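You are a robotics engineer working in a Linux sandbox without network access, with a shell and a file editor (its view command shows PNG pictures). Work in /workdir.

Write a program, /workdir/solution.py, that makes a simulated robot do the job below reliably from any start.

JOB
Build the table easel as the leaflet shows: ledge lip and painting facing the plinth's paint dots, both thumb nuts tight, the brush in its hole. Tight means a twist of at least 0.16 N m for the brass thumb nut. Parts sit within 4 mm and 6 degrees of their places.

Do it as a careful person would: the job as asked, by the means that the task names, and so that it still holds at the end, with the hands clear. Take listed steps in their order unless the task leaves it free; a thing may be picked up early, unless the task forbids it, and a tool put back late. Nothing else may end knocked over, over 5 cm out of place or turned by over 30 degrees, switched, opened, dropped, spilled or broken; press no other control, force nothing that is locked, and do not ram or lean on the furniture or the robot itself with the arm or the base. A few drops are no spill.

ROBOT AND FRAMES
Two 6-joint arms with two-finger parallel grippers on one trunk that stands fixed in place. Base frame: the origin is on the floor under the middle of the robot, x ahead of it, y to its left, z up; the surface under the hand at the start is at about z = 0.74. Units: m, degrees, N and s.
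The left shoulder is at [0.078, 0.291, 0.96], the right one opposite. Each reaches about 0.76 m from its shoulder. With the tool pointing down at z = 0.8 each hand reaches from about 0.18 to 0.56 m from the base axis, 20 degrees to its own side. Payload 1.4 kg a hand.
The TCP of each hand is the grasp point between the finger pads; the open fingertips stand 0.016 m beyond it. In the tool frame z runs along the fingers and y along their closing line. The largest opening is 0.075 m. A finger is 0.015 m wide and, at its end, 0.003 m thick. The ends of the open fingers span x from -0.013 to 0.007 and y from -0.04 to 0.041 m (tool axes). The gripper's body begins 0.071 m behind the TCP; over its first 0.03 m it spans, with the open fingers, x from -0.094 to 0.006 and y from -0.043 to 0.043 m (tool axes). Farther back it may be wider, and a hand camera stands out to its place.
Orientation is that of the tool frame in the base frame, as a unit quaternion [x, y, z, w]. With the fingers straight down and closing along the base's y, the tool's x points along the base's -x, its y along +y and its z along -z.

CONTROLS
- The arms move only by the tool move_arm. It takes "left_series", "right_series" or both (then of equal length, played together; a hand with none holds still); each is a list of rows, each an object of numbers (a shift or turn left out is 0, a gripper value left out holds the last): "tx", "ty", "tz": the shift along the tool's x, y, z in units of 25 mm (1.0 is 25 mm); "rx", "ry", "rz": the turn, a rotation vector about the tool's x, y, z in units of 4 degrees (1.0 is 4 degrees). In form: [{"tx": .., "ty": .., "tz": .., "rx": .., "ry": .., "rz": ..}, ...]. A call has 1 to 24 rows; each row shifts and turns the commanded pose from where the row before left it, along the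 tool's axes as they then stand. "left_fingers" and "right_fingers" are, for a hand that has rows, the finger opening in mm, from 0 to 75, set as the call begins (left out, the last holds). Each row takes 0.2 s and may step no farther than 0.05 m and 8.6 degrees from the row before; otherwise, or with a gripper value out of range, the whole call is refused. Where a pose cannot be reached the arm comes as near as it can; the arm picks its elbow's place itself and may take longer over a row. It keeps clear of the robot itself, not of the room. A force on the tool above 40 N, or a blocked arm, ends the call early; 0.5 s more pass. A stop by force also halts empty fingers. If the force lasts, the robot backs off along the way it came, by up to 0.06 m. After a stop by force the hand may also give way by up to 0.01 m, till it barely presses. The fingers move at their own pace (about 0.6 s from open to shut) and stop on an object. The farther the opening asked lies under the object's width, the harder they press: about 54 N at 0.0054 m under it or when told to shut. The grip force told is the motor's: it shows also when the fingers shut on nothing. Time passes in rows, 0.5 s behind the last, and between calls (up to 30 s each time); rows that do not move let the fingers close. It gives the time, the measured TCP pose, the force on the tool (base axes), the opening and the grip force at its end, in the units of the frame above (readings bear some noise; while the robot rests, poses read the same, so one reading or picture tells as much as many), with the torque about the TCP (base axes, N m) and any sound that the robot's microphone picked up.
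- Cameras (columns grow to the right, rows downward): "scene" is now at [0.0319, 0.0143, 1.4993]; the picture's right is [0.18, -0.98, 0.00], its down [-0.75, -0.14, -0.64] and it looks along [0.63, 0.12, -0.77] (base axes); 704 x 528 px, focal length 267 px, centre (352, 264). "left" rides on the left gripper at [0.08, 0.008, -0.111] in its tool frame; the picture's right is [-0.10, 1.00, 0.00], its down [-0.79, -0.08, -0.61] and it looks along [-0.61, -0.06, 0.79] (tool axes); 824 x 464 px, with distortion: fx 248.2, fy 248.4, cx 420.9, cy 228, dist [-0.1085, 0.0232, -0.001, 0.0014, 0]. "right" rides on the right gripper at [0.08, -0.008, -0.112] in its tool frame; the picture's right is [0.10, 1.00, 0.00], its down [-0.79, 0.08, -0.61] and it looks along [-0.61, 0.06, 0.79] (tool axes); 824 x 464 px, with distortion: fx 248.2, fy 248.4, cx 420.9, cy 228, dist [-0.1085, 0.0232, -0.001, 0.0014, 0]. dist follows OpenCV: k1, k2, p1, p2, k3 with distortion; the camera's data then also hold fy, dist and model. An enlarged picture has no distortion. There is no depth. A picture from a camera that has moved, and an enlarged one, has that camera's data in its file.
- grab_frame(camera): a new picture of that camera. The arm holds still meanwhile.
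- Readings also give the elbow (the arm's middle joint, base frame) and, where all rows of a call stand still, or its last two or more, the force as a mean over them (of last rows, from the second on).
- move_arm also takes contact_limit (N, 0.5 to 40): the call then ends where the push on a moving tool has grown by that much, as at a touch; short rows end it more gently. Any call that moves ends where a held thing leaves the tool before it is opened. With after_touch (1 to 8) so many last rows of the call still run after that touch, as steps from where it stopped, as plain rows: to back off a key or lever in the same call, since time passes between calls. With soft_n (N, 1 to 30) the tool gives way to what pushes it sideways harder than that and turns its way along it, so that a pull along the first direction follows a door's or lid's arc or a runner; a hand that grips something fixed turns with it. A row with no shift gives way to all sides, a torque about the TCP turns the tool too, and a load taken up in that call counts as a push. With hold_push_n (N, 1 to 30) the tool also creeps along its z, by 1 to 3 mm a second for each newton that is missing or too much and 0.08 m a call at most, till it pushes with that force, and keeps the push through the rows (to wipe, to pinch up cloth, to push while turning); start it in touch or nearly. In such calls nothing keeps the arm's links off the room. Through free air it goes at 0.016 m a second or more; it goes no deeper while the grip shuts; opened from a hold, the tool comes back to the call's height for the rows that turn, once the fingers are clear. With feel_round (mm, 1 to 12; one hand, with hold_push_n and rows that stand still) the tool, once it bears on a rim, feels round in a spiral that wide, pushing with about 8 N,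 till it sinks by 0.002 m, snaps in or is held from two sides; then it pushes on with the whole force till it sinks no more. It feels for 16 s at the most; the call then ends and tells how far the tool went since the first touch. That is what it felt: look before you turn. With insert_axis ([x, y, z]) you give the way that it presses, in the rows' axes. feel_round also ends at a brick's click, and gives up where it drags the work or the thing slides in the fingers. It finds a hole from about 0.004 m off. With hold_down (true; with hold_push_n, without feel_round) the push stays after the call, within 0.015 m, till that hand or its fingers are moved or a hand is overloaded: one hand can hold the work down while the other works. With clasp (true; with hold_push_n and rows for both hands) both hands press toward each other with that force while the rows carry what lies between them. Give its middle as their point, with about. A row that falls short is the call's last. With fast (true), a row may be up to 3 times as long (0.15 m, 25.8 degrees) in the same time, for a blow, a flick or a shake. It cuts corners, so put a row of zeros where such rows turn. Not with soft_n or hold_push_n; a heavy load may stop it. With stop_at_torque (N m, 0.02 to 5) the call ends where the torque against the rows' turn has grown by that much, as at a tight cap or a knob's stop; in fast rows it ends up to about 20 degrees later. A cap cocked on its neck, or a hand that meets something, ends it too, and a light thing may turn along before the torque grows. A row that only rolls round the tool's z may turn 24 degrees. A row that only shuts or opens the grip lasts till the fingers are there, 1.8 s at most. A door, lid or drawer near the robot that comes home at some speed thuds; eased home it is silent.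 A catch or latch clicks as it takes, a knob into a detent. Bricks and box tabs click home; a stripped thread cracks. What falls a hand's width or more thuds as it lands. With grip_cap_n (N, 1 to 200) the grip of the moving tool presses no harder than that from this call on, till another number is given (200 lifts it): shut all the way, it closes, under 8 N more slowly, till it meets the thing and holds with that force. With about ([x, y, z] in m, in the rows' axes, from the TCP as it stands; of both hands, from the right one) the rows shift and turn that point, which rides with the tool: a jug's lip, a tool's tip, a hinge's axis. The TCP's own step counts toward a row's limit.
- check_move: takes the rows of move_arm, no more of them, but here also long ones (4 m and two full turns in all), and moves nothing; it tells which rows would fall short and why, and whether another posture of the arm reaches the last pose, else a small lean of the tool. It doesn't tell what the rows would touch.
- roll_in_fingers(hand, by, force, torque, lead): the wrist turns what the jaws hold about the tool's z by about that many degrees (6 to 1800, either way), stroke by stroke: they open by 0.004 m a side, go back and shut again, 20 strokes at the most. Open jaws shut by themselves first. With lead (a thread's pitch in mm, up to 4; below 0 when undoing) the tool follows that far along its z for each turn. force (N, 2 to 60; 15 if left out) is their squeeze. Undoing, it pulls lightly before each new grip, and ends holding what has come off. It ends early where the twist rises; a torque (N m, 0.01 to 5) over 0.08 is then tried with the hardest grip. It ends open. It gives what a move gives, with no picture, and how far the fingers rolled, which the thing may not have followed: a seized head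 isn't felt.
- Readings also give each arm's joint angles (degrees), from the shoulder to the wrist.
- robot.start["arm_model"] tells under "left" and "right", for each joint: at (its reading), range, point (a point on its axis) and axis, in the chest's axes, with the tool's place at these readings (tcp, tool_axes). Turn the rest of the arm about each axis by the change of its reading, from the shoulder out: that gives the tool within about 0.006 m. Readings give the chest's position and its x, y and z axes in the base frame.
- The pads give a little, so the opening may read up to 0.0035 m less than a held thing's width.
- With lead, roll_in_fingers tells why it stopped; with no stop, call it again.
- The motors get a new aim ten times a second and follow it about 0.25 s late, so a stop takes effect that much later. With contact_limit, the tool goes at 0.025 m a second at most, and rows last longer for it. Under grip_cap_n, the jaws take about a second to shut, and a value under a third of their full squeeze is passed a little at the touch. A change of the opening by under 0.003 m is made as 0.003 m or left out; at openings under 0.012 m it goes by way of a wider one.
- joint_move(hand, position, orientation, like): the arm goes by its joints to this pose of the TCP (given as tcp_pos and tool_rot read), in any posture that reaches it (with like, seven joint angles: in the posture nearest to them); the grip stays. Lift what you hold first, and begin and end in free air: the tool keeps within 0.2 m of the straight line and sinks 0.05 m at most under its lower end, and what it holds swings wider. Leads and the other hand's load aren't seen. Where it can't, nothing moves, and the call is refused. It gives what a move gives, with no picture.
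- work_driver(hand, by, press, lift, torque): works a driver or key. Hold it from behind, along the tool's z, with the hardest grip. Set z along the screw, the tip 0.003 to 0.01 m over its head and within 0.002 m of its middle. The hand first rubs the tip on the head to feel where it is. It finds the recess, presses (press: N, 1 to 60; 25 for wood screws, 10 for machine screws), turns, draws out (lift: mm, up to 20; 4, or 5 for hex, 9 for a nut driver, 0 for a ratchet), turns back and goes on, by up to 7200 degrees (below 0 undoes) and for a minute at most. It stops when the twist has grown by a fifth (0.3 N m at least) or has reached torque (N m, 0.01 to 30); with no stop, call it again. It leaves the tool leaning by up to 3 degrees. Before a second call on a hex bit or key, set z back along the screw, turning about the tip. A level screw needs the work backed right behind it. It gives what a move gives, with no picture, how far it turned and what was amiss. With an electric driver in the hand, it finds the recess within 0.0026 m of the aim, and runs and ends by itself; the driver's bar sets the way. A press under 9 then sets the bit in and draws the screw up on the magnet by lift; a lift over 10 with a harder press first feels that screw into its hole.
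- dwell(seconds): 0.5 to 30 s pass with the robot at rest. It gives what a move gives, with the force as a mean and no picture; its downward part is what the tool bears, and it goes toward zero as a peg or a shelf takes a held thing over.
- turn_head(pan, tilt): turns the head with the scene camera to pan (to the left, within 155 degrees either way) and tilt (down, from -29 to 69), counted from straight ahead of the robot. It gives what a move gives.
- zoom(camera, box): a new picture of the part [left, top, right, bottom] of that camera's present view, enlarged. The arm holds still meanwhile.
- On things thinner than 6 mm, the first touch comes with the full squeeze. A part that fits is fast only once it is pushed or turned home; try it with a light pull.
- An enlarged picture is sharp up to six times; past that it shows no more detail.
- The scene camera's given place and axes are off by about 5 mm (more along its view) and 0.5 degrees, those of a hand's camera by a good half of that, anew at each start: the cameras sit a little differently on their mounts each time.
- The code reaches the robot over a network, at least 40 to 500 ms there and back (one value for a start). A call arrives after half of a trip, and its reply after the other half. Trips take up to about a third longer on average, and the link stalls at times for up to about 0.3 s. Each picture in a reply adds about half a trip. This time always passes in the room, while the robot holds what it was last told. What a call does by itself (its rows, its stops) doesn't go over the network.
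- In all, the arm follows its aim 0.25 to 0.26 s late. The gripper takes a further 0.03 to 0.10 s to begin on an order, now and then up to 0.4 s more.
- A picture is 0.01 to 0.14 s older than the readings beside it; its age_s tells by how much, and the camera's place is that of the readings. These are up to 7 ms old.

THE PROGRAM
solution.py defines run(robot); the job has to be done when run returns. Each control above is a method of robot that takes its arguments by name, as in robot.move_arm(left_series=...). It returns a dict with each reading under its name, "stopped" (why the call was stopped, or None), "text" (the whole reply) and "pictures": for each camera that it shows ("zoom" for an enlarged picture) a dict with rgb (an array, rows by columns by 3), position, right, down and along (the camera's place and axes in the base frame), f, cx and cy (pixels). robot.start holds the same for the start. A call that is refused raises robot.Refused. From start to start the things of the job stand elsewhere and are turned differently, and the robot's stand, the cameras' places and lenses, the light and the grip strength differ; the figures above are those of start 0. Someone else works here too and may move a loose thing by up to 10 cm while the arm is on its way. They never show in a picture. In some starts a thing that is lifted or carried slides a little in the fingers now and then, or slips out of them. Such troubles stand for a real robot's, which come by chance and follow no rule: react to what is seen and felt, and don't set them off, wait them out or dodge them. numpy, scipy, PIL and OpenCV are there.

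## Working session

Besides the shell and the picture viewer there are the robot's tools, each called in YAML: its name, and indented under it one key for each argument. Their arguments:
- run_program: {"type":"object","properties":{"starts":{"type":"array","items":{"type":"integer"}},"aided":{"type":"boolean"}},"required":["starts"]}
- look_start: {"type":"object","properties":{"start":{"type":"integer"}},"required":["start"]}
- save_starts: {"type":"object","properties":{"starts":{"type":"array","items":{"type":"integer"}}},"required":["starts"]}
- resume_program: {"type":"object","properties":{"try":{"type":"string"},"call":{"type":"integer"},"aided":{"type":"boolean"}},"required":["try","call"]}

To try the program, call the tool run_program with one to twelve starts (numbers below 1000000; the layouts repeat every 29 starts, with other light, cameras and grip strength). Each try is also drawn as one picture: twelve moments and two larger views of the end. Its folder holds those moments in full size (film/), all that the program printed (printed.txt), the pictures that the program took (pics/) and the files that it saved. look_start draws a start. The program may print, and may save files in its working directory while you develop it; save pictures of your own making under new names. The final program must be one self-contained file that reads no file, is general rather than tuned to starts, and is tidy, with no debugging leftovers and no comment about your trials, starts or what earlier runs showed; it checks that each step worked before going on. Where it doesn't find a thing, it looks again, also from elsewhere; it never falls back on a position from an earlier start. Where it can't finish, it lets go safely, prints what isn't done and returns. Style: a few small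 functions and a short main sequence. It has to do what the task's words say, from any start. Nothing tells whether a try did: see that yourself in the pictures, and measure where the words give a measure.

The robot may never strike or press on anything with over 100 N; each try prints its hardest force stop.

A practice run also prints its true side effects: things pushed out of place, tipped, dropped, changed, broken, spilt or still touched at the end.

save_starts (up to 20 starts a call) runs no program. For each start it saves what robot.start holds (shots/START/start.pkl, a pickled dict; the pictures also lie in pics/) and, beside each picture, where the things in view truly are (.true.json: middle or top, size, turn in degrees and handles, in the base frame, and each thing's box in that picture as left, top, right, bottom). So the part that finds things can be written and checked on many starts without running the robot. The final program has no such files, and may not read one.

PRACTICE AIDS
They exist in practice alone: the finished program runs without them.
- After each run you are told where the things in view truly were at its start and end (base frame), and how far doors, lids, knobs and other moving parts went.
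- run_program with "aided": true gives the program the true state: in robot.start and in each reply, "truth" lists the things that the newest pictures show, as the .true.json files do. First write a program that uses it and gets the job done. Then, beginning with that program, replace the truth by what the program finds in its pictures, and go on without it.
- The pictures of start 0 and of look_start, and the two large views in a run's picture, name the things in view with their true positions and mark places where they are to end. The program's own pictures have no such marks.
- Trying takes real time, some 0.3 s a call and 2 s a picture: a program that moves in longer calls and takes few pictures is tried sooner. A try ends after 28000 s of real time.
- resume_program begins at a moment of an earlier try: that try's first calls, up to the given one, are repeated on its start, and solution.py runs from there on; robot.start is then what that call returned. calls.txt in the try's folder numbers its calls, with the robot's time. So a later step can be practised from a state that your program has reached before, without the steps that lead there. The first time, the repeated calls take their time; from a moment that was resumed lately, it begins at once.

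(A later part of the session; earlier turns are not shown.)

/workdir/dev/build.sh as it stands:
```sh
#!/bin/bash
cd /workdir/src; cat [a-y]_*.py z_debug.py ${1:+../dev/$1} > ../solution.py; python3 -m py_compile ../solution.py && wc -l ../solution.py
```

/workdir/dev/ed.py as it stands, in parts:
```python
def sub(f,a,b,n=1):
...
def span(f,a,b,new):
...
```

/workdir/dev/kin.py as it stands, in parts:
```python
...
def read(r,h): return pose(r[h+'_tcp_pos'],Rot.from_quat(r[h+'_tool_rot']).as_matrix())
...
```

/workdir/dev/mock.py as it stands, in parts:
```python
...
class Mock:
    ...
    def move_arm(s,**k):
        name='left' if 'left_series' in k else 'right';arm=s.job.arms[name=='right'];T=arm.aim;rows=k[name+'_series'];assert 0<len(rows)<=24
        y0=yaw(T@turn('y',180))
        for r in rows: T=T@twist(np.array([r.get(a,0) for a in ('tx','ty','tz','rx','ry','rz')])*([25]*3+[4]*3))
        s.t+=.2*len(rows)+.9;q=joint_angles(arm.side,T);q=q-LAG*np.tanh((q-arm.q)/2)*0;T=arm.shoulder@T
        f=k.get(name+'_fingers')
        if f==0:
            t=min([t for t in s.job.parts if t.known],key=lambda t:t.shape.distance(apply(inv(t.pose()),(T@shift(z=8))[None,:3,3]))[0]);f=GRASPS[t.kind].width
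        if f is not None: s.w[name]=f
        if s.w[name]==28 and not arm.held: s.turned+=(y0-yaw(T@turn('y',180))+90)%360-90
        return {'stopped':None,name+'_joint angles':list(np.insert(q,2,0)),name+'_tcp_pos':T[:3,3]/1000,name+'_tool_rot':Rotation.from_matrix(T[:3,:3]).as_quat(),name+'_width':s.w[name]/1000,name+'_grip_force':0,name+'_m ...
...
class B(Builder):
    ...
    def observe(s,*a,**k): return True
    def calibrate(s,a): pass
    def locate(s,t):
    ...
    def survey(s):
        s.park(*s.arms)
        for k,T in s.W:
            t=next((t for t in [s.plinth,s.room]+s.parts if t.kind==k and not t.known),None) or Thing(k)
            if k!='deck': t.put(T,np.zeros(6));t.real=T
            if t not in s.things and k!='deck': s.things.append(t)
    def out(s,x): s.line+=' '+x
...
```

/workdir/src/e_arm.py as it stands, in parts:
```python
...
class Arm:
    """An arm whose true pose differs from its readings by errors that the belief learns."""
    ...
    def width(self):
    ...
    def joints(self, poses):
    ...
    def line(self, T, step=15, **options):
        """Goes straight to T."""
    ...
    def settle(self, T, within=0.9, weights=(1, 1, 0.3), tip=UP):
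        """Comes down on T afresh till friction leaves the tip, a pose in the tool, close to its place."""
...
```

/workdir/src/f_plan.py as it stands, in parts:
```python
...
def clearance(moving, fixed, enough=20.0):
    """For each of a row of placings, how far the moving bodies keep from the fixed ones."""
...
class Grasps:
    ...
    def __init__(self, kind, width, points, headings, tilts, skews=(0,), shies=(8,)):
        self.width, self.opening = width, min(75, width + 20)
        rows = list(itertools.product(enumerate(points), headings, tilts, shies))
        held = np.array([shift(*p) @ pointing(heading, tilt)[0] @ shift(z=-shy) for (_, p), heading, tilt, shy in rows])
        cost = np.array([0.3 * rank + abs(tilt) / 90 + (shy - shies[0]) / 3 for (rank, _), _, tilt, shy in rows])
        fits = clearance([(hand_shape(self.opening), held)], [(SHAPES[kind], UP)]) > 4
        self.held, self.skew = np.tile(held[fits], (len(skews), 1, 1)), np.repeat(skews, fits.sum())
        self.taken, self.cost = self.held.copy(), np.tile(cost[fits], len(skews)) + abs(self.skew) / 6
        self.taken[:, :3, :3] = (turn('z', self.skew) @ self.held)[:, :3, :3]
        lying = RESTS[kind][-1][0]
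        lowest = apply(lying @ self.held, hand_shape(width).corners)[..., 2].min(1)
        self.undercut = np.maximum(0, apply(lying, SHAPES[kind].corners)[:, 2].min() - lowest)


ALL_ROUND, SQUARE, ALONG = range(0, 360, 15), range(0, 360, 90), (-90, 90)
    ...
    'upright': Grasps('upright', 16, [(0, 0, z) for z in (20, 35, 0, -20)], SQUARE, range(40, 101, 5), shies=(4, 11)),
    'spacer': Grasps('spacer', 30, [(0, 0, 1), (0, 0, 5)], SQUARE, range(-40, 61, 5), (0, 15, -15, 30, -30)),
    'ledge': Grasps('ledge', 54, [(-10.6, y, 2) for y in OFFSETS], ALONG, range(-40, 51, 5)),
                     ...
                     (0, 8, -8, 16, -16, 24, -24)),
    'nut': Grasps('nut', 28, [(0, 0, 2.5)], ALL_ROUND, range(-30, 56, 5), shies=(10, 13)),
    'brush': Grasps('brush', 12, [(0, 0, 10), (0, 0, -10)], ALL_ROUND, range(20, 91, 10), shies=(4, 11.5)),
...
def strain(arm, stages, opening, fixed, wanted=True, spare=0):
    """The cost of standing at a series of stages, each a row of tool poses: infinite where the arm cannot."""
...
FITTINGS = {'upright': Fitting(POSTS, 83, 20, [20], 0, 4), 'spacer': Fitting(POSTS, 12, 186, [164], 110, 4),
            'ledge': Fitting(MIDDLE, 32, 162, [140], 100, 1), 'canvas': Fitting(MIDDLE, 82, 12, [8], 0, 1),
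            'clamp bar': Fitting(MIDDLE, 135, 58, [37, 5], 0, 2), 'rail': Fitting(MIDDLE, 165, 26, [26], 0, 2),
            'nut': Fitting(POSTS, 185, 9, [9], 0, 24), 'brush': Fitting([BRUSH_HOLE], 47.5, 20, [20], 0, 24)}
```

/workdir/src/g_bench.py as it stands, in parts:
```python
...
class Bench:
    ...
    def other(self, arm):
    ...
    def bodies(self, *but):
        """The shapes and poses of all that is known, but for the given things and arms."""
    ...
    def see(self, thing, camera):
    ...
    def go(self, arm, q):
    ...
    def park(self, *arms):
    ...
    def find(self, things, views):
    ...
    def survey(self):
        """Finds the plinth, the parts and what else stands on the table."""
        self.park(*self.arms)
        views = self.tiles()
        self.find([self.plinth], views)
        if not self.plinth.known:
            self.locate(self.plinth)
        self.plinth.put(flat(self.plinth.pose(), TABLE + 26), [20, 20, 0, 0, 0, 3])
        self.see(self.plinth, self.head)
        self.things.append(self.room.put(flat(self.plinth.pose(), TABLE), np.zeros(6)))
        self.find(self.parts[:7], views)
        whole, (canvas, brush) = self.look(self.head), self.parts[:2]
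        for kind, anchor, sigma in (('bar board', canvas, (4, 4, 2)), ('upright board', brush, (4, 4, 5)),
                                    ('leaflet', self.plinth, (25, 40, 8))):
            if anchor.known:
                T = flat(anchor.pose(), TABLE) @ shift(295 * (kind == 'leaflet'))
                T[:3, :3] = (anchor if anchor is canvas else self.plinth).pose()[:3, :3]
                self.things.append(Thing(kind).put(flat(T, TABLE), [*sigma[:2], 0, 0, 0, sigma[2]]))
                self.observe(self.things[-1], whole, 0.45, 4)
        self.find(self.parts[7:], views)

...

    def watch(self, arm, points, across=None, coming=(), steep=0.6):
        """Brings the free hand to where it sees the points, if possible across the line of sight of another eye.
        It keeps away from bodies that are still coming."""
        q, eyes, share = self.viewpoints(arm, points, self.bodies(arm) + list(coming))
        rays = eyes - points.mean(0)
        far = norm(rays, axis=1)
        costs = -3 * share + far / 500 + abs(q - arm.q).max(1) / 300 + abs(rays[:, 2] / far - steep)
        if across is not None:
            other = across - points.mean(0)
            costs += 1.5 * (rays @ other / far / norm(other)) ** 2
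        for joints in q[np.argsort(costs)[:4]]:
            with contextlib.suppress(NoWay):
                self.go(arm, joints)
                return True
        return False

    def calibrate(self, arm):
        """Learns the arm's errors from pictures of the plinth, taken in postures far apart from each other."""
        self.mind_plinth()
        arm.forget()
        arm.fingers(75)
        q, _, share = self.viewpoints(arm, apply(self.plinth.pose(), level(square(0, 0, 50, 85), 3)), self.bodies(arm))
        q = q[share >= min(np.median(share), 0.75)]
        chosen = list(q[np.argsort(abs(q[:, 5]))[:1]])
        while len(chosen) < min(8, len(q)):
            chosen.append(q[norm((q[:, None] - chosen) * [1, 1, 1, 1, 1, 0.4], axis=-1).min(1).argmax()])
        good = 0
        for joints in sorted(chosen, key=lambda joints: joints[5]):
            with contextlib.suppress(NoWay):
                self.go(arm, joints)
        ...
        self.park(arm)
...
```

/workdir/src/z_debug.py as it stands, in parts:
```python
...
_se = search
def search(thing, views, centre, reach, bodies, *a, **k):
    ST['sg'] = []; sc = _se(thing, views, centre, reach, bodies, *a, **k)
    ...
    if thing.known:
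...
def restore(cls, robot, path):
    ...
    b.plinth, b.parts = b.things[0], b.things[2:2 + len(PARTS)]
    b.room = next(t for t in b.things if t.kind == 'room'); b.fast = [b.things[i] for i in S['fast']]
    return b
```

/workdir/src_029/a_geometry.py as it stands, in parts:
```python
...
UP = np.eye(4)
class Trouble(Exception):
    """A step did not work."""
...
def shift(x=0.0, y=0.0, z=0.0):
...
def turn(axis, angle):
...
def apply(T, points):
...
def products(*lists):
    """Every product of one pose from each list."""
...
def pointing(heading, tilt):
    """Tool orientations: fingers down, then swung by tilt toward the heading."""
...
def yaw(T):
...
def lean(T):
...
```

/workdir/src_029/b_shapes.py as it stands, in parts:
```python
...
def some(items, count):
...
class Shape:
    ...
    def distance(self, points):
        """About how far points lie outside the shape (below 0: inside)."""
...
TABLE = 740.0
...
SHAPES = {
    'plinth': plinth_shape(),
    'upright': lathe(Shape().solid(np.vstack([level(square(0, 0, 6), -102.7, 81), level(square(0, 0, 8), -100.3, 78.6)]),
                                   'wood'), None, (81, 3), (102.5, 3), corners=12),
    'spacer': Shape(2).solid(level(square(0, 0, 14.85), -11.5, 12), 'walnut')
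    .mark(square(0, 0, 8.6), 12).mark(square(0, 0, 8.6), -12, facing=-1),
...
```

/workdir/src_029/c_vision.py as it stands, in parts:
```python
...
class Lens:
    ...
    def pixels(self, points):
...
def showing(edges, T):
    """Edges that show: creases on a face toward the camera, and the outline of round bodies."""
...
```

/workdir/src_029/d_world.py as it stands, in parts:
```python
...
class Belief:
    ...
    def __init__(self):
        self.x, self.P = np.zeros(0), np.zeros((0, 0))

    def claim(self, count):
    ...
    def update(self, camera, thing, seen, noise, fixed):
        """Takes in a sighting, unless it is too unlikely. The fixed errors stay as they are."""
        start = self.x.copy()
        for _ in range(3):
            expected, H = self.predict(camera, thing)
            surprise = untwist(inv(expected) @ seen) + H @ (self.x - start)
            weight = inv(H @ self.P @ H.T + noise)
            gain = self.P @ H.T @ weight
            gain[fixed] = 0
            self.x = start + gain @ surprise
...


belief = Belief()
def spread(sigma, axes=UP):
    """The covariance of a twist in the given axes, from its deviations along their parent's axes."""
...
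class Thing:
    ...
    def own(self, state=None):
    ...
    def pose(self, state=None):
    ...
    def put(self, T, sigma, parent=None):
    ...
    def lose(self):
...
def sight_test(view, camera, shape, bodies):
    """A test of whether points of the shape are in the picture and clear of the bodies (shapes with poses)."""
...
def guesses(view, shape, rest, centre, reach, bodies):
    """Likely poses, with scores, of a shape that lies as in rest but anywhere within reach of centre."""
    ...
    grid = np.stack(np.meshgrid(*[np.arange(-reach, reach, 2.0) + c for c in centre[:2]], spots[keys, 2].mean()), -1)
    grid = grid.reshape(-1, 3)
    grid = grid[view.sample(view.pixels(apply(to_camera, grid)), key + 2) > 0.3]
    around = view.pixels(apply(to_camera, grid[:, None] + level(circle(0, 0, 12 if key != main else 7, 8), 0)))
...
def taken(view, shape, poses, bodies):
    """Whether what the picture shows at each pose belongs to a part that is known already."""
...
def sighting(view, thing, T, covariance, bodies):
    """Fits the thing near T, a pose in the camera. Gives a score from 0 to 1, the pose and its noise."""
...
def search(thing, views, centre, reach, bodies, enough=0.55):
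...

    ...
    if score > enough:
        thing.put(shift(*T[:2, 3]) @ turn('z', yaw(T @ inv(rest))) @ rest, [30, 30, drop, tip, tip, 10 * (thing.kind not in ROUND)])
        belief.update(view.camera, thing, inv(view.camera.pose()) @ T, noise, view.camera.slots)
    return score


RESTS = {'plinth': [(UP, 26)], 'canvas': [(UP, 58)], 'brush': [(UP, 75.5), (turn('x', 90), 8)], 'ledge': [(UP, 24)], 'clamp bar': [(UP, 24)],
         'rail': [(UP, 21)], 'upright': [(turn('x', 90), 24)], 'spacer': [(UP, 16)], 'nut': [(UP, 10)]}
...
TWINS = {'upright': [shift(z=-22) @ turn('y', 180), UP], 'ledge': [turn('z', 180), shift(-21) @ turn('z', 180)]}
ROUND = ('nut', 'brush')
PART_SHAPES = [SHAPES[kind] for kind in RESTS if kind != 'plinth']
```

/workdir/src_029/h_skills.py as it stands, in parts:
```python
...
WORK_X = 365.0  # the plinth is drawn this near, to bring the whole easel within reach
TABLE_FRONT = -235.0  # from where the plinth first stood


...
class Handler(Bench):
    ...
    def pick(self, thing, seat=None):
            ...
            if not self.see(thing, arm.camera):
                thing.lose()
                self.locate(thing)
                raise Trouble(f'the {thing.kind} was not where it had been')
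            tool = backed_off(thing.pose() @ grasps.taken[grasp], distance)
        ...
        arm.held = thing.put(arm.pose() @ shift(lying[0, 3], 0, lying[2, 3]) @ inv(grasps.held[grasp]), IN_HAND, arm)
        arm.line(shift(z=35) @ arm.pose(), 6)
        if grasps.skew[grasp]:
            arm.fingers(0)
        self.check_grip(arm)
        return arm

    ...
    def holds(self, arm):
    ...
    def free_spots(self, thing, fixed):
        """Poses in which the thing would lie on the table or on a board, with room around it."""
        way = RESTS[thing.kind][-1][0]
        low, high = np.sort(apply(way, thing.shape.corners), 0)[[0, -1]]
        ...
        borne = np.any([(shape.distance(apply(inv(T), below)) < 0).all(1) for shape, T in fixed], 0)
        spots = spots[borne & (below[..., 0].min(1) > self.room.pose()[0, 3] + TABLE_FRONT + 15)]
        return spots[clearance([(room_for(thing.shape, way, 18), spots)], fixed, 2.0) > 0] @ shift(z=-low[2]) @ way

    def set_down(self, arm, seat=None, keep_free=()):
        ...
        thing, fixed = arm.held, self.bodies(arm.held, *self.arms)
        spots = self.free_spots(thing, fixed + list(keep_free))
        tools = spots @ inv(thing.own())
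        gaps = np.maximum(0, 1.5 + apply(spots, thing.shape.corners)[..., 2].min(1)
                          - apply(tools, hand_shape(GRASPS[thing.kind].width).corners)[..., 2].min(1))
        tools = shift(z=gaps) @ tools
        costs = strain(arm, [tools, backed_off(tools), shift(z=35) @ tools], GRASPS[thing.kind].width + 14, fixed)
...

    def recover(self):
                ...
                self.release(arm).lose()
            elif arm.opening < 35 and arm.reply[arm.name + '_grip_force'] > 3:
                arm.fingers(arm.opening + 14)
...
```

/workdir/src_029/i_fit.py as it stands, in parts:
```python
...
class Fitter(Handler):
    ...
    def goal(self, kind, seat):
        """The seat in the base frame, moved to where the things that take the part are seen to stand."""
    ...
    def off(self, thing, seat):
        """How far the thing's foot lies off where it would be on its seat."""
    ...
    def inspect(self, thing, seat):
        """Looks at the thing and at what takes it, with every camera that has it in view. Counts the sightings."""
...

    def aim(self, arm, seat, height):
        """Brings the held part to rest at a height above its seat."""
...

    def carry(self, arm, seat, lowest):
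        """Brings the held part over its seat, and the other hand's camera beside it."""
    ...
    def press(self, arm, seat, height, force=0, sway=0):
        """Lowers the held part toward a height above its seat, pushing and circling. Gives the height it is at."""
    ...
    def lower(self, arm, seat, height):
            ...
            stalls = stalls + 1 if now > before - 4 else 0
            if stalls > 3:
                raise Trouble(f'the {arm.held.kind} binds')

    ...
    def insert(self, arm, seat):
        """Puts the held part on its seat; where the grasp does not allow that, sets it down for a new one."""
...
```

```bash
cd /workdir/dev; grep -n "CAL" ../runs/029_start{13,6,11,0}/log.txt | cut -c1-200; awk '/STEP 12/,0' ../runs/029_start13/log.txt | grep -v "obs.* OK" | cut -c1-150 | head -8;  awk '/STEP 13/,0' ../runs/029_start13/log.txt | grep -v "obs.* OK" | cut -c1-150 | head -14; awk '/STEP 12/,0' ../runs/029_start11/log.txt | grep  "inspect\|press\|TROUB\|SEATED\|PICKED\|REPLY.*None" | cut -c1-170 | head -50
```

```text
../runs/029_start13/log.txt:29:[29 67s] CAL left [-0.5 -4.6 0.2 0.2 -0.2 -0.0 0.9 -0.2 -0.1 -1.0 1.8 1.2 0.3 0.5 1.9] [526.3 37.0 766.0]
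../runs/029_start13/log.txt:41:[50 114s] CAL right [2.9 -2.0 0.1 -0.4 -0.8 -0.0 -0.4 -0.3 0.9 1.1 0.1 -1.3 0.5 -0.2 1.1] [524.9 36.9 766.0]
../runs/029_start6/log.txt:29:[29 64s] CAL left [4.0 -3.8 -0.1 0.1 -0.4 -0.0 0.1 0.2 -0.5 -0.0 0.7 -0.6 0.3 1.4 1.6] [428.7 92.9 766.0]
../runs/029_start6/log.txt:41:[50 110s] CAL right [-6.9 -3.6 2.9 -0.5 -0.4 0.0 0.8 -0.9 0.2 -4.2 0.6 2.0 0.6 0.9 1.0] [431.5 95.6 766.0]
../runs/029_start11/log.txt:29:[28 55s] CAL left [1.3 0.1 1.6 0.1 -0.0 0.0 -0.2 0.1 0.3 0.3 -0.7 2.2 -0.3 0.7 2.4] [371.5 192.6 766.0]
../runs/029_start11/log.txt:41:[49 95s] CAL right [2.3 -1.9 -0.2 -0.7 -0.7 -0.0 -0.6 -0.2 0.4 1.4 -1.7 -1.3 0.3 0.6 1.0] [370.6 192.8 766.0]
../runs/029_start0/log.txt:29:[30 56s] CAL left [4.9 -1.0 -0.3 0.3 -0.6 0.0 -0.4 0.5 -0.0 1.3 0.6 -0.6 -0.1 1.1 1.9] [474.2 148.8 766.0]
../runs/029_start0/log.txt:41:[50 91s] CAL right [-4.3 1.0 0.5 -0.6 -0.5 0.0 0.8 -1.5 1.2 -3.6 -0.8 -2.1 0.7 0.2 0.3] [476.0 149.6 766.0]
[509 939s] STEP 12 fasten [1] cpu 60
[509 939s]   choose nut [666.8 -153.3 750.1] 85.0 0.8 right tilt 30 skew 0
[509 939s]   choose nut [666.8 -153.3 750.1] -85.0 0.8 right tilt 30 skew 0
[509 939s]   choose nut [646.0 -235.1 750.0] 85.0 inf left tilt 30 skew 0
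[509 939s]   choose nut [646.0 -235.1 750.0] -85.0 inf left tilt 30 skew 0
[509 939s]   choose nut [666.8 -153.3 750.1] -85.0 0.8 right tilt 30 skew 0
[520 968s]   settle 4 [-2.7 -0.9 -1.1] [-0.1 0.4 -0.0] droop [-0.1 0.8 -0.8 0.8 -0.2 -0.0]
[523 972s] PICKED nut right w 26.6 [8.7 -0.3 10.0]
[662 1309s] STEP 13 fasten [2] cpu 63
[662 1309s]   choose nut [645.7 -235.7 750.0] 85.0 inf left tilt 30 skew 0
[662 1309s]   choose nut [645.7 -235.7 750.0] None inf left tilt 30 skew 0
[662 1309s]   choose nut [645.7 -235.7 750.0] None inf left tilt 30 skew 0
[662 1309s] TROUBLE the nut is out of reach ['attempt', 'fasten', 'fit', 'pick', 'make_room']
[664 1315s]   search nut scene v241 0.75 [645.0 -235.1 750.2 -2.6 -6.6 56.0]
[664 1315s]   choose nut [645.0 -235.1 750.2] 85.0 inf left tilt 30 skew 0
[664 1315s]   choose nut [645.0 -235.1 750.2] None inf left tilt 30 skew 0
[664 1315s]   choose nut [645.0 -235.1 750.2] None inf left tilt 30 skew 0
[664 1315s] TROUBLE the nut is out of reach ['attempt', 'fasten', 'fit', 'pick', 'make_room']
[665 1315s]   search nut scene v242 0.76 [645.2 -235.2 750.1 -7.0 -5.6 132.5]
[665 1315s]   choose nut [645.2 -235.2 750.1] 85.0 inf left tilt 30 skew 0
[665 1315s]   choose nut [645.2 -235.2 750.1] None inf left tilt 30 skew 0
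[665 1315s]   choose nut [645.2 -235.2 750.1] None inf left tilt 30 skew 0
[561 894s] PICKED nut right w 26.6 [2.4 4.2 11.3]
[568 904s]   inspect nut 3 [-1.9 -6.0 20.3] [0.9 -0.4 -0.1]
[576 915s]   inspect nut 3 [-2.7 -2.4 8.8] [0.9 -0.3 -0.1]
[584 926s]   inspect nut 3 [-2.4 -2.5 7.6] [0.8 -0.1 -0.1]
[592 938s]   inspect nut 3 [-3.5 -3.6 7.7] [1.1 -0.2 0.0]
[593 940s]   press [1] {} -> [-1.0 0.3 6.8] [-1.1 0.2 0.1] [3.0, 3.1, 3.5]
[594 944s]   press [1.0 1.0 2.5] {} -> [-1.5 -0.2 5.9] [-0.6 0.3 -0.1] [-2.1, -3.8, 1.0]
[596 944s]   inspect nut 2 [-1.8 -1.6 6.8] [-0.7 0.3 -0.3]
[604 955s]   inspect nut 3 [-3.8 -3.6 7.7] [0.5 -0.1 0.1]
[612 966s]   inspect nut 3 [-4.0 -3.4 7.5] [0.8 -0.3 0.0]
[620 978s]   inspect nut 3 [-3.5 -3.0 7.6] [1.1 -0.3 0.1]
[621 981s]   press [1] {} -> [0.2 -1.3 6.5] [-1.2 0.3 -0.1] [1.7, 2.8, 3.4]
[622 984s]   press [1.0 1.0 3.0] {} -> [-1.4 0.1 5.6] [-1.0 0.2 0.1] [-0.9, -1.3, 1.9]
[624 984s]   inspect nut 2 [-2.0 -1.4 7.1] [-1.1 0.3 -0.0]
[632 995s]   inspect nut 3 [-2.9 -1.7 7.6] [0.9 -0.2 0.1]
[640 1006s]   inspect nut 3 [-4.2 -4.5 7.4] [1.1 -0.2 0.0]
[648 1018s]   inspect nut 3 [-3.6 -3.5 7.5] [0.9 -0.2 0.0]
[649 1021s]   press [1] {} -> [0.2 0.6 6.3] [-1.5 0.4 0.1] [3.3, 5.1, 4.3]
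[650 1024s]   press [1.0 1.0 3.5] {} -> [-1.6 -1.7 5.6] [-1.0 0.3 0.0] [-1.8, -3.8, 1.5]
[652 1024s]   inspect nut 2 [-2.1 -2.3 7.2] [-1.1 0.3 -0.1]
[660 1035s]   inspect nut 3 [-3.9 -3.9 7.7] [0.7 -0.2 -0.0]
[668 1046s]   inspect nut 3 [-5.3 -4.9 7.6] [0.8 -0.3 0.0]
[676 1058s]   inspect nut 3 [-4.9 -5.0 7.5] [1.0 -0.2 -0.0]
[677 1061s]   press [1] {} -> [-0.6 -1.0 6.3] [-1.1 0.2 0.0] [3.0, 3.3, 4.2]
[678 1065s]   press [1.0 1.0 4.0] {} -> [-2.8 -3.0 5.6] [-0.9 0.3 0.2] [-1.3, -1.9, 1.3]
[680 1065s]   inspect nut 2 [-3.4 -3.8 6.9] [-0.9 0.3 0.1]
[688 1076s]   inspect nut 3 [-4.5 -4.9 7.8] [1.2 -0.2 -0.0]
[696 1087s]   inspect nut 3 [-4.6 -5.3 7.5] [1.0 -0.2 -0.1]
[704 1099s]   inspect nut 3 [-5.3 -6.0 7.6] [1.3 -0.2 -0.0]
[705 1102s]   press [1] {} -> [-2.0 -2.5 6.3] [-1.0 0.1 -0.0] [4.0, 5.3, 4.8]
[706 1105s]   press [1.0 1.0 4.5] {} -> [-3.6 -2.7 5.0] [-0.7 0.3 0.1] [-2.5, -3.8, -0.1]
[708 1105s]   inspect nut 2 [-3.7 -4.1 6.8] [-0.9 0.3 -0.0]
[716 1116s]   inspect nut 3 [-5.2 -5.8 7.4] [1.3 -0.2 0.1]
[724 1128s]   inspect nut 3 [-4.7 -4.4 7.2] [1.0 -0.2 0.1]
[732 1139s]   inspect nut 3 [-5.2 -5.1 7.1] [1.1 -0.3 0.0]
[733 1142s]   press [1] {} -> [0.2 -1.0 6.1] [-1.3 0.2 0.1] [4.3, 6.1, 4.7]
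[734 1146s]   press [1.0 1.0 5.0] {} -> [-2.4 -2.8 5.1] [-0.6 0.1 0.1] [-2.2, -3.3, 0.7]
[736 1146s]   inspect nut 2 [-3.0 -3.5 6.9] [-0.8 0.2 -0.1]
[736 1146s] TROUBLE the nut does not go in ['attempt', 'fasten', 'fit', 'insert', 'enter']
[758 1193s] PICKED nut right w 26.2 [4.2 1.1 9.2]
[764 1203s]   inspect nut 2 [-4.7 -6.4 18.0] [0.2 -0.8 -0.5]
[771 1214s]   inspect nut 2 [-3.8 -5.7 8.8] [0.4 -0.7 -0.1]
[778 1225s]   inspect nut 2 [-4.4 -7.3 9.0] [0.7 -1.0 -0.1]
[785 1236s]   inspect nut 2 [-3.9 -6.8 9.0] [0.5 -0.7 -0.1]
[786 1238s]   press [1] {} -> [0.2 -3.1 7.6] [-0.7 0.9 -0.2] [2.5, 3.1, 3.2]
[787 1242s]   press [1.0 1.0 2.5] {} -> [-1.4 -3.6 6.9] [-0.2 0.6 -0.2] [-1.6, -3.1, 0.8]
[788 1242s]   inspect nut 1 [-1.4 -3.8 7.6] [-0.2 0.6 -0.3]
[795 1252s]   inspect nut 2 [-3.8 -6.0 12.6] [0.6 -1.0 -0.1]
[802 1263s]   inspect nut 2 [-3.1 -6.8 8.7] [0.5 -0.6 -0.1]
[809 1274s]   inspect nut 2 [-2.6 -7.1 8.8] [0.7 -0.8 -0.2]
```

```bash
cd /workdir/dev; cat > /tmp/e.py <<'EOF'
import sys; sys.path.insert(0,'/workdir/dev')
from ed import *
# rests, table front
span('d_world.py',"RESTS = {","TWINS = ","""ON_SIDE = turn('x', 90)
RESTS = {'plinth': [(UP, 26)], 'canvas': [(UP, 58)], 'brush': [(ON_SIDE, 8), (UP, 75.5)], 'ledge': [(UP, 24)],
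         'clamp bar': [(UP, 24)], 'rail': [(UP, 21)], 'upright': [(ON_SIDE, 24)], 'spacer': [(UP, 16), (ON_SIDE, 19)],
         'nut': [(UP, 10), (turn('x', 50), 14)]}
WOBBLE = {'plinth': (0.01, 0.01), 'canvas': (1, 1), 'brush': (2, 1), 'spacer': (4, 10), 'nut': (4, 12), 'upright': (2, 0.7)}
""")
sub('d_world.py',"""        thing.put(shift(*T[:2, 3]) @ turn('z', yaw(T @ inv(rest))) @ rest, [30, 30, drop, tip, tip, 10 * (thing.kind not in ROUND)])
""","""        spin = 0 if thing.kind in ROUND and lean(rest) < 1 else 10
        thing.put(shift(*T[:2, 3]) @ turn('z', heading_of(T, rest)) @ rest, [30, 30, drop, tip, tip, spin])
""")
sub('d_world.py',"""def search(thing""","""def heading_of(T, rest):
    \"\"\"By how much the rest is turned about the vertical to match T.\"\"\"
    if lean(rest) % 180 < 1:
        return yaw(T @ inv(rest))
    return np.degrees(np.arctan2(T[1, 2], T[0, 2]) - np.arctan2(rest[1, 2], rest[0, 2]))


def search(thing""")
sub('d_world.py',"""    grid = grid.reshape(-1, 3)
""","""    grid = grid[grid[..., 0] > belief.table_front]
""")
sub('d_world.py',"""        self.x, self.P = np.zeros(0), np.zeros((0, 0))
""","""        self.x, self.P, self.table_front = np.zeros(0), np.zeros((0, 0)), 100.0
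""")
sub('g_bench.py',"""        self.find(self.parts[:7], views)
""","""        belief.table_front = self.plinth.pose()[0, 3] - 235
        self.find(self.parts[:7], views)
""")
sub('h_skills.py',"TABLE_FRONT = -235.0  # from where the plinth first stood\n","")
sub('h_skills.py',"self.room.pose()[0, 3] + TABLE_FRONT + 15","belief.table_front + 15")
sub('h_skills.py',"RESTS[thing.kind][-1][0]","RESTS[thing.kind][0][0]")
sub('f_plan.py',"RESTS[kind][-1][0]","RESTS[kind][0][0]")
sub('z_debug.py',"b.room = next(t for t in b.things if t.kind == 'room');","b.room = next(t for t in b.things if t.kind == 'room'); belief.table_front = b.room.pose()[0, 3] - 235;")
sub('f_plan.py',"ALL_ROUND, range(-30, 56, 5), shies=(10, 13))","ALL_ROUND, range(-70, 71, 7), shies=(10, 13))")
sub('f_plan.py',"SQUARE, range(-40, 61, 5), (0, 15","SQUARE, range(-70, 81, 5), (0, 15")
# round things are laid down with the hand on top
sub('h_skills.py',"""        spots = self.free_spots(thing, fixed + list(keep_free))
""","""        spots = self.free_spots(thing, fixed + list(keep_free))
        if thing.kind == 'brush':
            fingers = inv(thing.own())[:3, 2]
            spots = spots @ turn('z', -90 - np.degrees(np.arctan2(fingers[1], fingers[0])))
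""")
# soft lift
sub('h_skills.py',"""        arm.line(shift(z=35) @ arm.pose(), 6)
        if grasps.skew[grasp]:
            arm.fingers(0)
""","""        lifted = shift(z=35) @ arm.pose()
        if grasps.skew[grasp]:
            with contextlib.suppress(Trouble):
                arm.line(shift(z=-15) @ lifted, 6)
            arm.fingers(0)
        arm.line(lifted, 6)
""")
# fetch
sub('h_skills.py',"""        thing.lose()
        raise Trouble(f'the {thing.kind} is out of reach')
""","""        self.fetch(thing)

    def fetch(self, thing):
        \"\"\"Hooks the shut fingertips behind a thing that cannot be gripped where it lies, and draws it away.\"\"\"
        def hooks(way):
            corners = apply(thing.pose(), thing.shape.corners)
            tip = corners.mean(0) + way * (((corners - corners.mean(0)) @ way).max() + 10)
            return shift(*tip[:2], corners[:, 2].min() + 7) @ postures @ shift(z=-16)

        fixed, plans = self.bodies(thing, *self.arms), []
        postures = products(pointing(ALL_ROUND, range(0, 66, 8)), turn('z', [0, 90, -90, 110, -110]))
        for arm, way in itertools.product(self.arms, turn('z', np.arange(-90, 91, 22.5))[:, :3, 0]):
            lane = shift(*np.outer(-way, np.arange(10, 71, 10)).T) @ shift(z=4) @ thing.pose()
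            pull = 10 * np.cumprod(clearance([(thing.shape, lane)], fixed, 2.0) > 0).sum()
            if pull >= 30:
                tools, far = hooks(way), norm(apply(inv(arm.shoulder) @ lane[0], np.zeros((1, 3))))
                costs = strain(arm, [shift(z=35) @ tools, tools, shift(*-pull * way) @ tools], 0, fixed,
                               abs(postures[:, :3, 1] @ way) > 0.7 * abs(postures[:, :3, 0] @ way))
                plans.append((costs.min() + far / 5 - pull / 30, arm, way, pull, costs.argmin()))
        cost, arm, way, pull, best = min(plans, key=lambda plan: plan[0], default=[np.inf] * 5)
        if np.isfinite(cost):
            self.park(self.other(arm))
            arm.fingers(0)
            self.go(arm, arm.joints(shift(z=35) @ hooks(way)[best]))
            self.see(thing, arm.camera)
            arm.settle(hooks(way)[best], 3, [1, 1, 1])
            arm.line(shift(*-pull * way) @ hooks(way)[best], 5)
            arm.line(shift(*5 * way) @ shift(z=45) @ arm.pose())
        thing.lose()
        raise Trouble(f'the {thing.kind} was out of reach')
""")
sub('h_skills.py',"""            elif arm.opening < 35 and arm.reply[arm.name + '_grip_force'] > 3:""","""            elif 5 < arm.width() < 35 and arm.reply[arm.name + '_grip_force'] > 3:""")
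# stalls
sub('i_fit.py',"""            if stalls > 3:
""","""            if stalls > 1 and now < FITTINGS[arm.held.kind].slide / 2:
                return
            if stalls > 3:
""")
sub('i_fit.py',"""            for _ in range(3):
                self.aim(arm, seat, mouth + 4)
                self.inspect(thing, seat)
                if norm(self.off(thing, seat)[:2]) < 1:
                    break
""","""            if mouth < FITTINGS[thing.kind].mouths[0]:
                self.press(arm, seat, mouth + 4)
            else:
                self.line_up(arm, seat, mouth + 5)
""")
span('i_fit.py',"    def aim(self","    def carry(",'''    def line_up(self, arm, seat, height):
        """Brings the held part to rest at a height above its seat, till it is seen to be right over it."""
        thing = arm.held
        for _ in range(3):
            tool = shift(z=height) @ self.goal(thing.kind, seat) @ inv(thing.own())
            if norm((tool - arm.pose())[:3, 3]) > 5:
                arm.line(shift(z=4) @ tool, 8)
            arm.settle(tool, tip=thing.own() @ shift(z=thing.shape.low[2]))
            self.inspect(thing, seat)
            if norm(self.off(thing, seat)[:2]) < 1:
                break

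''')
sub('g_bench.py',"""                self.go(arm, joints)
                good +=""","""                self.go(arm, joints)
                self.robot.dwell(seconds=3 if good < 2 else 0.5)
                good +=""")
sub('g_bench.py',"""        q = q[share >= min(np.median(share), 0.75)]
""","""        q = q[(share >= min(np.median(share), 0.75)) & (q[:, 2] > 60)]
""")
EOF
python3 /tmp/e.py; cat > /tmp/e.py <<'EOF'
s=open('/workdir/dev/mock.py').read()
s=s.replace("    def calibrate(s,a): pass","    def calibrate(s,a): belief.x[a.slots[9]]=float(os.environ.get('O4',0))")
s=s.replace("        s.park(*s.arms)\n        for k,T in s.W:","        s.park(*s.arms);belief.table_front=[T for k,T in s.W if k=='plinth'][0][0,3]-235\n        for k,T in s.W:")
s=s.replace("        if f==0:\n","        if f==0 and sys._getframe(3).f_code.co_name!='fetch':\n")
s=s.replace("    def watch(s","""    def fetch(s,t):
        a=[x.aim for x in s.arms];r=off.Arm.line;L=[]
        def ln(self,T,*a,**k): L.append((self.pose()[:3,3],T[:3,3]));return r(self,T,*a,**k)
        off.Arm.line=ln
        try: super().fetch(t)
        finally:
            off.Arm.line=r
            if len(L)>1: d=L[-2][1]-L[-2][0];t.real=shift(*d[:2]*(1-8/norm(d)))@t.real;s.out('fetch(%d,%d)'%tuple(d[:2]))
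    def watch(s""")
open('/workdir/dev/mock.py','w').write(s)
EOF
python3 /tmp/e.py; sed -n 8,22p off.py; export OMP_NUM_THREADS=1 OPENBLAS_NUM_THREADS=1; (python3 mock.py 2 6 7 13 8 > /tmp/a.txt 2>&1 &  O4=-4 python3 mock.py 2 6 7 13 8 > /tmp/b.txt 2>&1; wait); cat /tmp/a.txt /tmp/b.txt | cut -c1-600
```

```text
    for t in ts:
        k=KIND.get(t['name'])
        if not k: continue
        c=np.array(t['centre'])*1000;T=shift(*c)@turn('z',t['yaw']+90)
        if k=='plinth': T=T@shift(z=13)
        if k=='ledge': T=T@shift(11,0,-2)
        if 'board' in k: T[2,3]=740;T=T@(shift(131) if 'bar' in k else shift(120,-60))
        if k=='upright': T=T@turn('x',90)
        out.append((k,T,t))
    return out
def draw(im,view,shape,T,col=(255,0,255),s=1):
    e=shape.edges[showing(shape.edges,T)];e=e[~shape.hides(inv(T)[:3,3],e[:,0],-.3)]
    for x,y in (view.pixels(apply(T,e[:,0]))+.5)*s-.5:
        if abs(x)+abs(y)<9999: cv2.circle(im,(int(x*16),int(y*16)),10,col,-1,cv2.LINE_AA,4)
def sight(view,shape):
Traceback (most recent call last):
  File "/workdir/dev/mock.py", line 60, in <module>
    try: off.run(r)
         ~~~~~~~^^^
  File "/workdir/src/j_job.py", line 178, in run
    job.attempt(*step)
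    ~~~~~~~~~~~^^^^^^^
  File "/workdir/dev/mock.py", line 54, in attempt
    return super().attempt(st,*a,tries=4)
           ~~~~~~~~~~~~~~~^^^^^^^^^^^^^^^
  File "/workdir/src/j_job.py", line 155, in attempt
    return step(*arguments)
  File "/workdir/dev/mock.py", line 52, in st
    try: return step(*a)
                ~~~~^^^^
  File "/workdir/src/j_job.py", line 146, in fasten
    self.fit('nut', count)
    ~~~~~~~~^^^^^^^^^^^^^^
  File "/workdir/src/j_job.py", line 75, in fit
    arm = self.pick(thing, seat)
  File "/workdir/dev/mock.py", line 33, in pick
    c,a,g=s.choose(t,seat);s.out('%s:%s%.1f'%(t.kind[:2],a.name[0].upper(),c));return super().pick(t,seat)
                                                                                      ~~~~~~~~~~~~^^^^^^^^
  File "/workdir/src/h_skills.py", line 34, in pick
    self.make_room(thing)
    ~~~~~~~~~~~~~~^^^^^^^
  File "/workdir/src/h_skills.py", line 74, in make_room
    self.fetch(thing)
    ~~~~~~~~~~^^^^^^^
  File "/workdir/dev/mock.py", line 40, in fetch
    try: super().fetch(t)
         ~~~~~~~~~~~~~^^^
  File "/workdir/src/h_skills.py", line 86, in fetch
    lane = shift(*np.outer(-way, np.arange(10, 71, 10)).T) @ shift(z=4) @ thing.pose()
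           ~~~~~^^^^^^^^^^^^^^^^^^^^^^^^^^^^^^^^^^^^^^^^^^
TypeError: shift() takes from 0 to 3 positional arguments but 7 were given
2 [425.  95.]  up:R0.8 up:R2.3 sp:L3.6 sp:R4.8 le:L5.1 ca:L0.3 cl:L0.2 ra:L0.1 nu:R0.5 [l 13 142] nu:Linf | 553s cpu 36
The easel is built.
6 [425.  95.]  up:R0.8 up:R0.8 sp:L4.8 sp:R4.8 le:L2.8 ca:L0.1 cl:L0.2 ra:L0.1 nu:L1.2 [l 13 165] nu:R1.9 [l 13 142] br:R0.2 | 711s cpu 38
The easel is built.
7 [525.  95.]  sp:L0.0 down(350,568) up:R0.8 up:R0.8 sp:L1.6 sp:R4.8 le:L8.1 ca:Linf down(500,140) ca:L1.8 cl:L0.2 ra:L0.1 nu:R1.5 [l 13 142] nu:Linf br:R6.0 down(539,-224) nu:R1.3 [l 13 165] br:R4.0 | 816s cpu 49
The easel is built.
13 [525.  45.]  up:R0.8 up:R0.8 sp:R3.5 sp:R4.8 le:L2.0 ca:Linf down(488,55) ca:L0.3 cl:L0.2 ra:L0.2 nu:R0.7 [l 13 165] nu:R1.2 [r 13 165] br:R0.3 | 747s cpu 42
The easel is built.
8 [475.  -5.]  up:R0.8 up:R0.8 sp:R1.7 sp:R8.8 le:L2.3 ca:L4.4 cl:L0.2 ra:L0.2 nu:R0.9 [r 13 165] nu:R1.4 [l 13 165] br:R0.2 | 722s cpu 36
Traceback (most recent call last):
  File "/workdir/dev/mock.py", line 60, in <module>
    try: off.run(r)
         ~~~~~~~^^^
  File "/workdir/src/j_job.py", line 178, in run
    job.attempt(*step)
    ~~~~~~~~~~~^^^^^^^
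  File "/workdir/dev/mock.py", line 54, in attempt
    return super().attempt(st,*a,tries=4)
           ~~~~~~~~~~~~~~~^^^^^^^^^^^^^^^
  File "/workdir/src/j_job.py", line 155, in attempt
    return step(*arguments)
  File "/workdir/dev/mock.py", line 52, in st
    try: return step(*a)
                ~~~~^^^^
  File "/workdir/src/j_job.py", line 146, in fasten
    self.fit('nut', count)
    ~~~~~~~~^^^^^^^^^^^^^^
  File "/workdir/src/j_job.py", line 75, in fit
    arm = self.pick(thing, seat)
  File "/workdir/dev/mock.py", line 33, in pick
    c,a,g=s.choose(t,seat);s.out('%s:%s%.1f'%(t.kind[:2],a.name[0].upper(),c));return super().pick(t,seat)
                                                                                      ~~~~~~~~~~~~^^^^^^^^
  File "/workdir/src/h_skills.py", line 34, in pick
    self.make_room(thing)
    ~~~~~~~~~~~~~~^^^^^^^
  File "/workdir/src/h_skills.py", line 74, in make_room
    self.fetch(thing)
    ~~~~~~~~~~^^^^^^^
  File "/workdir/dev/mock.py", line 40, in fetch
    try: super().fetch(t)
         ~~~~~~~~~~~~~^^^
  File "/workdir/src/h_skills.py", line 86, in fetch
    lane = shift(*np.outer(-way, np.arange(10, 71, 10)).T) @ shift(z=4) @ thing.pose()
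           ~~~~~^^^^^^^^^^^^^^^^^^^^^^^^^^^^^^^^^^^^^^^^^^
TypeError: shift() takes from 0 to 3 positional arguments but 7 were given
2 [425.  95.]  up:R0.8 up:R2.3 sp:L3.6 sp:R4.8 le:L4.8 ca:L1.2 cl:L0.2 ra:L0.2 nu:R0.5 [l 18 120] nu:Linf | 569s cpu 38
The easel is built.
6 [425.  95.]  up:R0.8 up:R0.8 sp:L4.8 sp:R4.8 le:L3.3 ca:L0.6 cl:L0.2 ra:L0.2 nu:R1.2 [l 18 120] nu:Linf down(496,-23) nu:L0.4 [l 13 165] br:R0.2 | 749s cpu 42
The easel is built.
7 [525.  95.]  sp:L0.0 down(389,597) up:R0.8 up:R0.8 NOWATCH sp:L1.6 sp:R4.8 le:L8.0 ca:Linf down(494,120) ca:L0.3 cl:L0.2 ra:L0.3 nu:L1.6 [l 18 120] nu:Linf br:R6.0 down(371,-253) nu:R1.3 [l 13 165] br:R4.0 | 808s cpu 45
The easel is built.
13 [525.  45.]  up:R0.8 up:R0.8 sp:R3.1 sp:R4.8 le:L2.1 ca:Linf down(554,56) ca:R0.4 cl:L0.2 ra:L0.2 nu:R0.7 [r 13 120] nu:R1.4 [l 13 165] br:R0.3 | 757s cpu 37
Traceback (most recent call last):
  File "/workdir/dev/mock.py", line 60, in <module>
    try: off.run(r)
         ~~~~~~~^^^
  File "/workdir/src/j_job.py", line 178, in run
    job.attempt(*step)
    ~~~~~~~~~~~^^^^^^^
  File "/workdir/dev/mock.py", line 54, in attempt
    return super().attempt(st,*a,tries=4)
           ~~~~~~~~~~~~~~~^^^^^^^^^^^^^^^
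  File "/workdir/src/j_job.py", line 155, in attempt
    return step(*arguments)
  File "/workdir/dev/mock.py", line 52, in st
    try: return step(*a)
                ~~~~^^^^
  File "/workdir/src/j_job.py", line 75, in fit
    arm = self.pick(thing, seat)
  File "/workdir/dev/mock.py", line 33, in pick
    c,a,g=s.choose(t,seat);s.out('%s:%s%.1f'%(t.kind[:2],a.name[0].upper(),c));return super().pick(t,seat)
                                                                                      ~~~~~~~~~~~~^^^^^^^^
  File "/workdir/src/h_skills.py", line 34, in pick
    self.make_room(thing)
    ~~~~~~~~~~~~~~^^^^^^^
  File "/workdir/src/h_skills.py", line 74, in make_room
    self.fetch(thing)
    ~~~~~~~~~~^^^^^^^
  File "/workdir/dev/mock.py", line 40, in fetch
    try: super().fetch(t)
         ~~~~~~~~~~~~~^^^
  File "/workdir/src/h_skills.py", line 86, in fetch
    lane = shift(*np.outer(-way, np.arange(10, 71, 10)).T) @ shift(z=4) @ thing.pose()
           ~~~~~^^^^^^^^^^^^^^^^^^^^^^^^^^^^^^^^^^^^^^^^^^
TypeError: shift() takes from 0 to 3 positional arguments but 7 were given
8 [475.  -5.]  up:R0.8 up:R0.8 sp:R1.6 sp:Linf | 182s cpu 12
```

```bash
cd /workdir/dev; cat > /tmp/e.py <<'EOF'
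import sys; sys.path.insert(0,'/workdir/dev')
from ed import *
sub('h_skills.py',"shift(*np.outer(-way, np.arange(10, 71, 10)).T)","shift(*np.outer(-way, np.arange(10, 71, 10)))")
span('d_world.py',"def search(thing","ON_SIDE = ",'''def grounded(shape, T, eye, bodies):
    """The pose T, moved along the line of sight till the shape rests on the table or on what stands there."""
    below = [(other, P) for other, P, _ in bodies if other in SHAPES.values()]
    if shape is SHAPES['plinth'] or not any(other in BOARDS for other, _ in below):
        return T
    low, high = np.sort(apply(T, shape.corners)[:, 2])[[0, -1]]
    levels = TABLE + np.arange(0, 9 if high - low > 80 else 47, 2)
    poses = shift(*np.outer(T[:3, 3] - eye, (levels - low) / (T[2, 3] - eye[2]))) @ T
    middle, half = (shape.high + shape.low) / 2, (shape.high - shape.low) / 2
    soles = apply(poses, middle + (some(shape.points, 150) - middle) * np.maximum(1 - 9 / half, 0))
    soles[..., 2] = levels[:, None] + 1
    free = np.all([other.distance(apply(inv(P), soles)).min(1) > 0 for other, P in below], 0)
    return poses[free.argmax() if free.any() else -1]


def search(thing, views, centre, reach, bodies, enough=0.55):
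    """Looks for the thing within reach of centre, and puts it where it matches best. Gives the score."""
    def laid(T, view, rest):
        T = shift(*T[:3, 3]) @ turn('z', heading_of(T, rest)) @ shift(*-rest[:3, 3]) @ rest
        eye = view.camera.pose()[:3, 3]
        return grounded(shape, shift(*(T[:3, 3] - eye) * (rest[2, 3] - T[2, 3]) / (T[2, 3] - eye[2])) @ T, eye, bodies)

    def match(T, view, rest):
        camera, T = view.camera.pose(), laid(T, view, rest)
        score, seen, noise = sighting(view, thing, inv(camera) @ T, spread([4, 4, 4, tip, tip, 3], T), bodies)
        edges = shape.edges[showing(shape.edges, seen)]
        shown = sight_test(view, view.camera, shape, bodies)(seen, edges[:, 0], False).mean()
        whole = view.holds(view.pixels(apply(seen, edges[:, 0]))).all()
        score *= min(1, 0.6 + 0.6 * shown) * (0.8 + 0.2 * whole) * ~taken(view, shape, camera @ seen[None], bodies)[0]
        return score, camera @ seen, view, rest, noise

    shape, (drop, tip) = thing.shape, WOBBLE.get(thing.kind, (5, 5))
    rests = [shift(z=TABLE + height) @ way for way, height in RESTS[thing.kind]]
    found = [(*guess, view, rest) for view in views for rest in rests
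             for guess in guesses(view, shape, rest, centre, reach, bodies)]
    matches = [match(*guess[1:]) for guess in sorted(found, key=lambda guess: -guess[0])[:4 + 2 * len(rests)]]
    if not matches:
        return 0
    _, T, view, rest, _ = max(matches, key=lambda m: m[0])
    matches += [match(T @ twin, view, rest) for twin in TWINS.get(thing.kind, [])]
    score, T, view, rest, noise = max(matches, key=lambda m: m[0])
    if score > enough:
        spin = 0 if thing.kind in ROUND and lean(rest) < 1 else 10
        thing.put(laid(T, view, rest), [30, 30, drop, tip, tip, spin])
        belief.update(view.camera, thing, inv(view.camera.pose()) @ T, noise, view.camera.slots)
    return score


''')
sub('d_world.py',"ROUND = ('nut', 'brush')","ROUND, BOARDS = ('nut', 'brush'), [SHAPES['bar board'], SHAPES['upright board']]")
sub('g_bench.py',"self.find(self.parts[:7], views)","self.find(self.parts[:2], views)")
sub('g_bench.py',"self.find(self.parts[7:], views)","self.find(self.parts[2:], views)")
EOF
python3 /tmp/e.py; ls v*.py; cat v8.py | head -50
```

```text
v1.py
v2.py
v3.py
v4.py
v5.py
v6.py
v7.py
v8.py
vis0.py
from z import *
R=[r for r in fits(run) if r[1]=='nut' and r[2]!='scene']
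def small(p,k):
    p=dict(p);p['rgb']=cv2.resize(p['rgb'],None,fx=k,fy=k,interpolation=cv2.INTER_AREA);p['f']*=k;p['cx']=(p['cx']+.5)*k-.5;p['cy']=(p['cy']+.5)*k-.5;p.pop('fy',None);return p
def nut(r,top,hole,low):
    return lathe(lathe(Shape(2), 'brass', *low, (6.4, r), (7.5, top), corners=24),'brass', (-7.5, 7.8), (-2.5, 7.8)).mark(circle(0, 0, hole, 16), 7.5)
R=[r for r in R if r[0] in (1,3,6,13,26,33,38,39,42,44,56,59,60)]
for res in (2,2.5):
  V=[View(small(picof(run,r[0]),min(1,res/(r[4]['f']/r[3][1][2,3]))),None) for r in R]
  for r0,top,hole,low in [(r,t,h,[(-2.5,t),(-1.5,r)]) for r,t,h in ((13.7,13,3.2),(13.7,13,3.3),(13.7,13.1,3.2),(13.8,13.2,3.3),(13.5,13,3.2),(13.9,13,3.2))]:
    sh=nut(r0,top,hole,low);out=[]
    for r,v in zip(R,V):
        T,_,s=fit(v,sh,r[3][1],spread([1,1,1,2,2,2]),sight(v,sh));out.append((s,T[2,3]-r[3][1][2,3]))
    out=np.array(out);print(res,r0,top,hole,out[:,0],'%.2f'%out[:,0].mean(),'%.1f'%out[:,1].mean())
```

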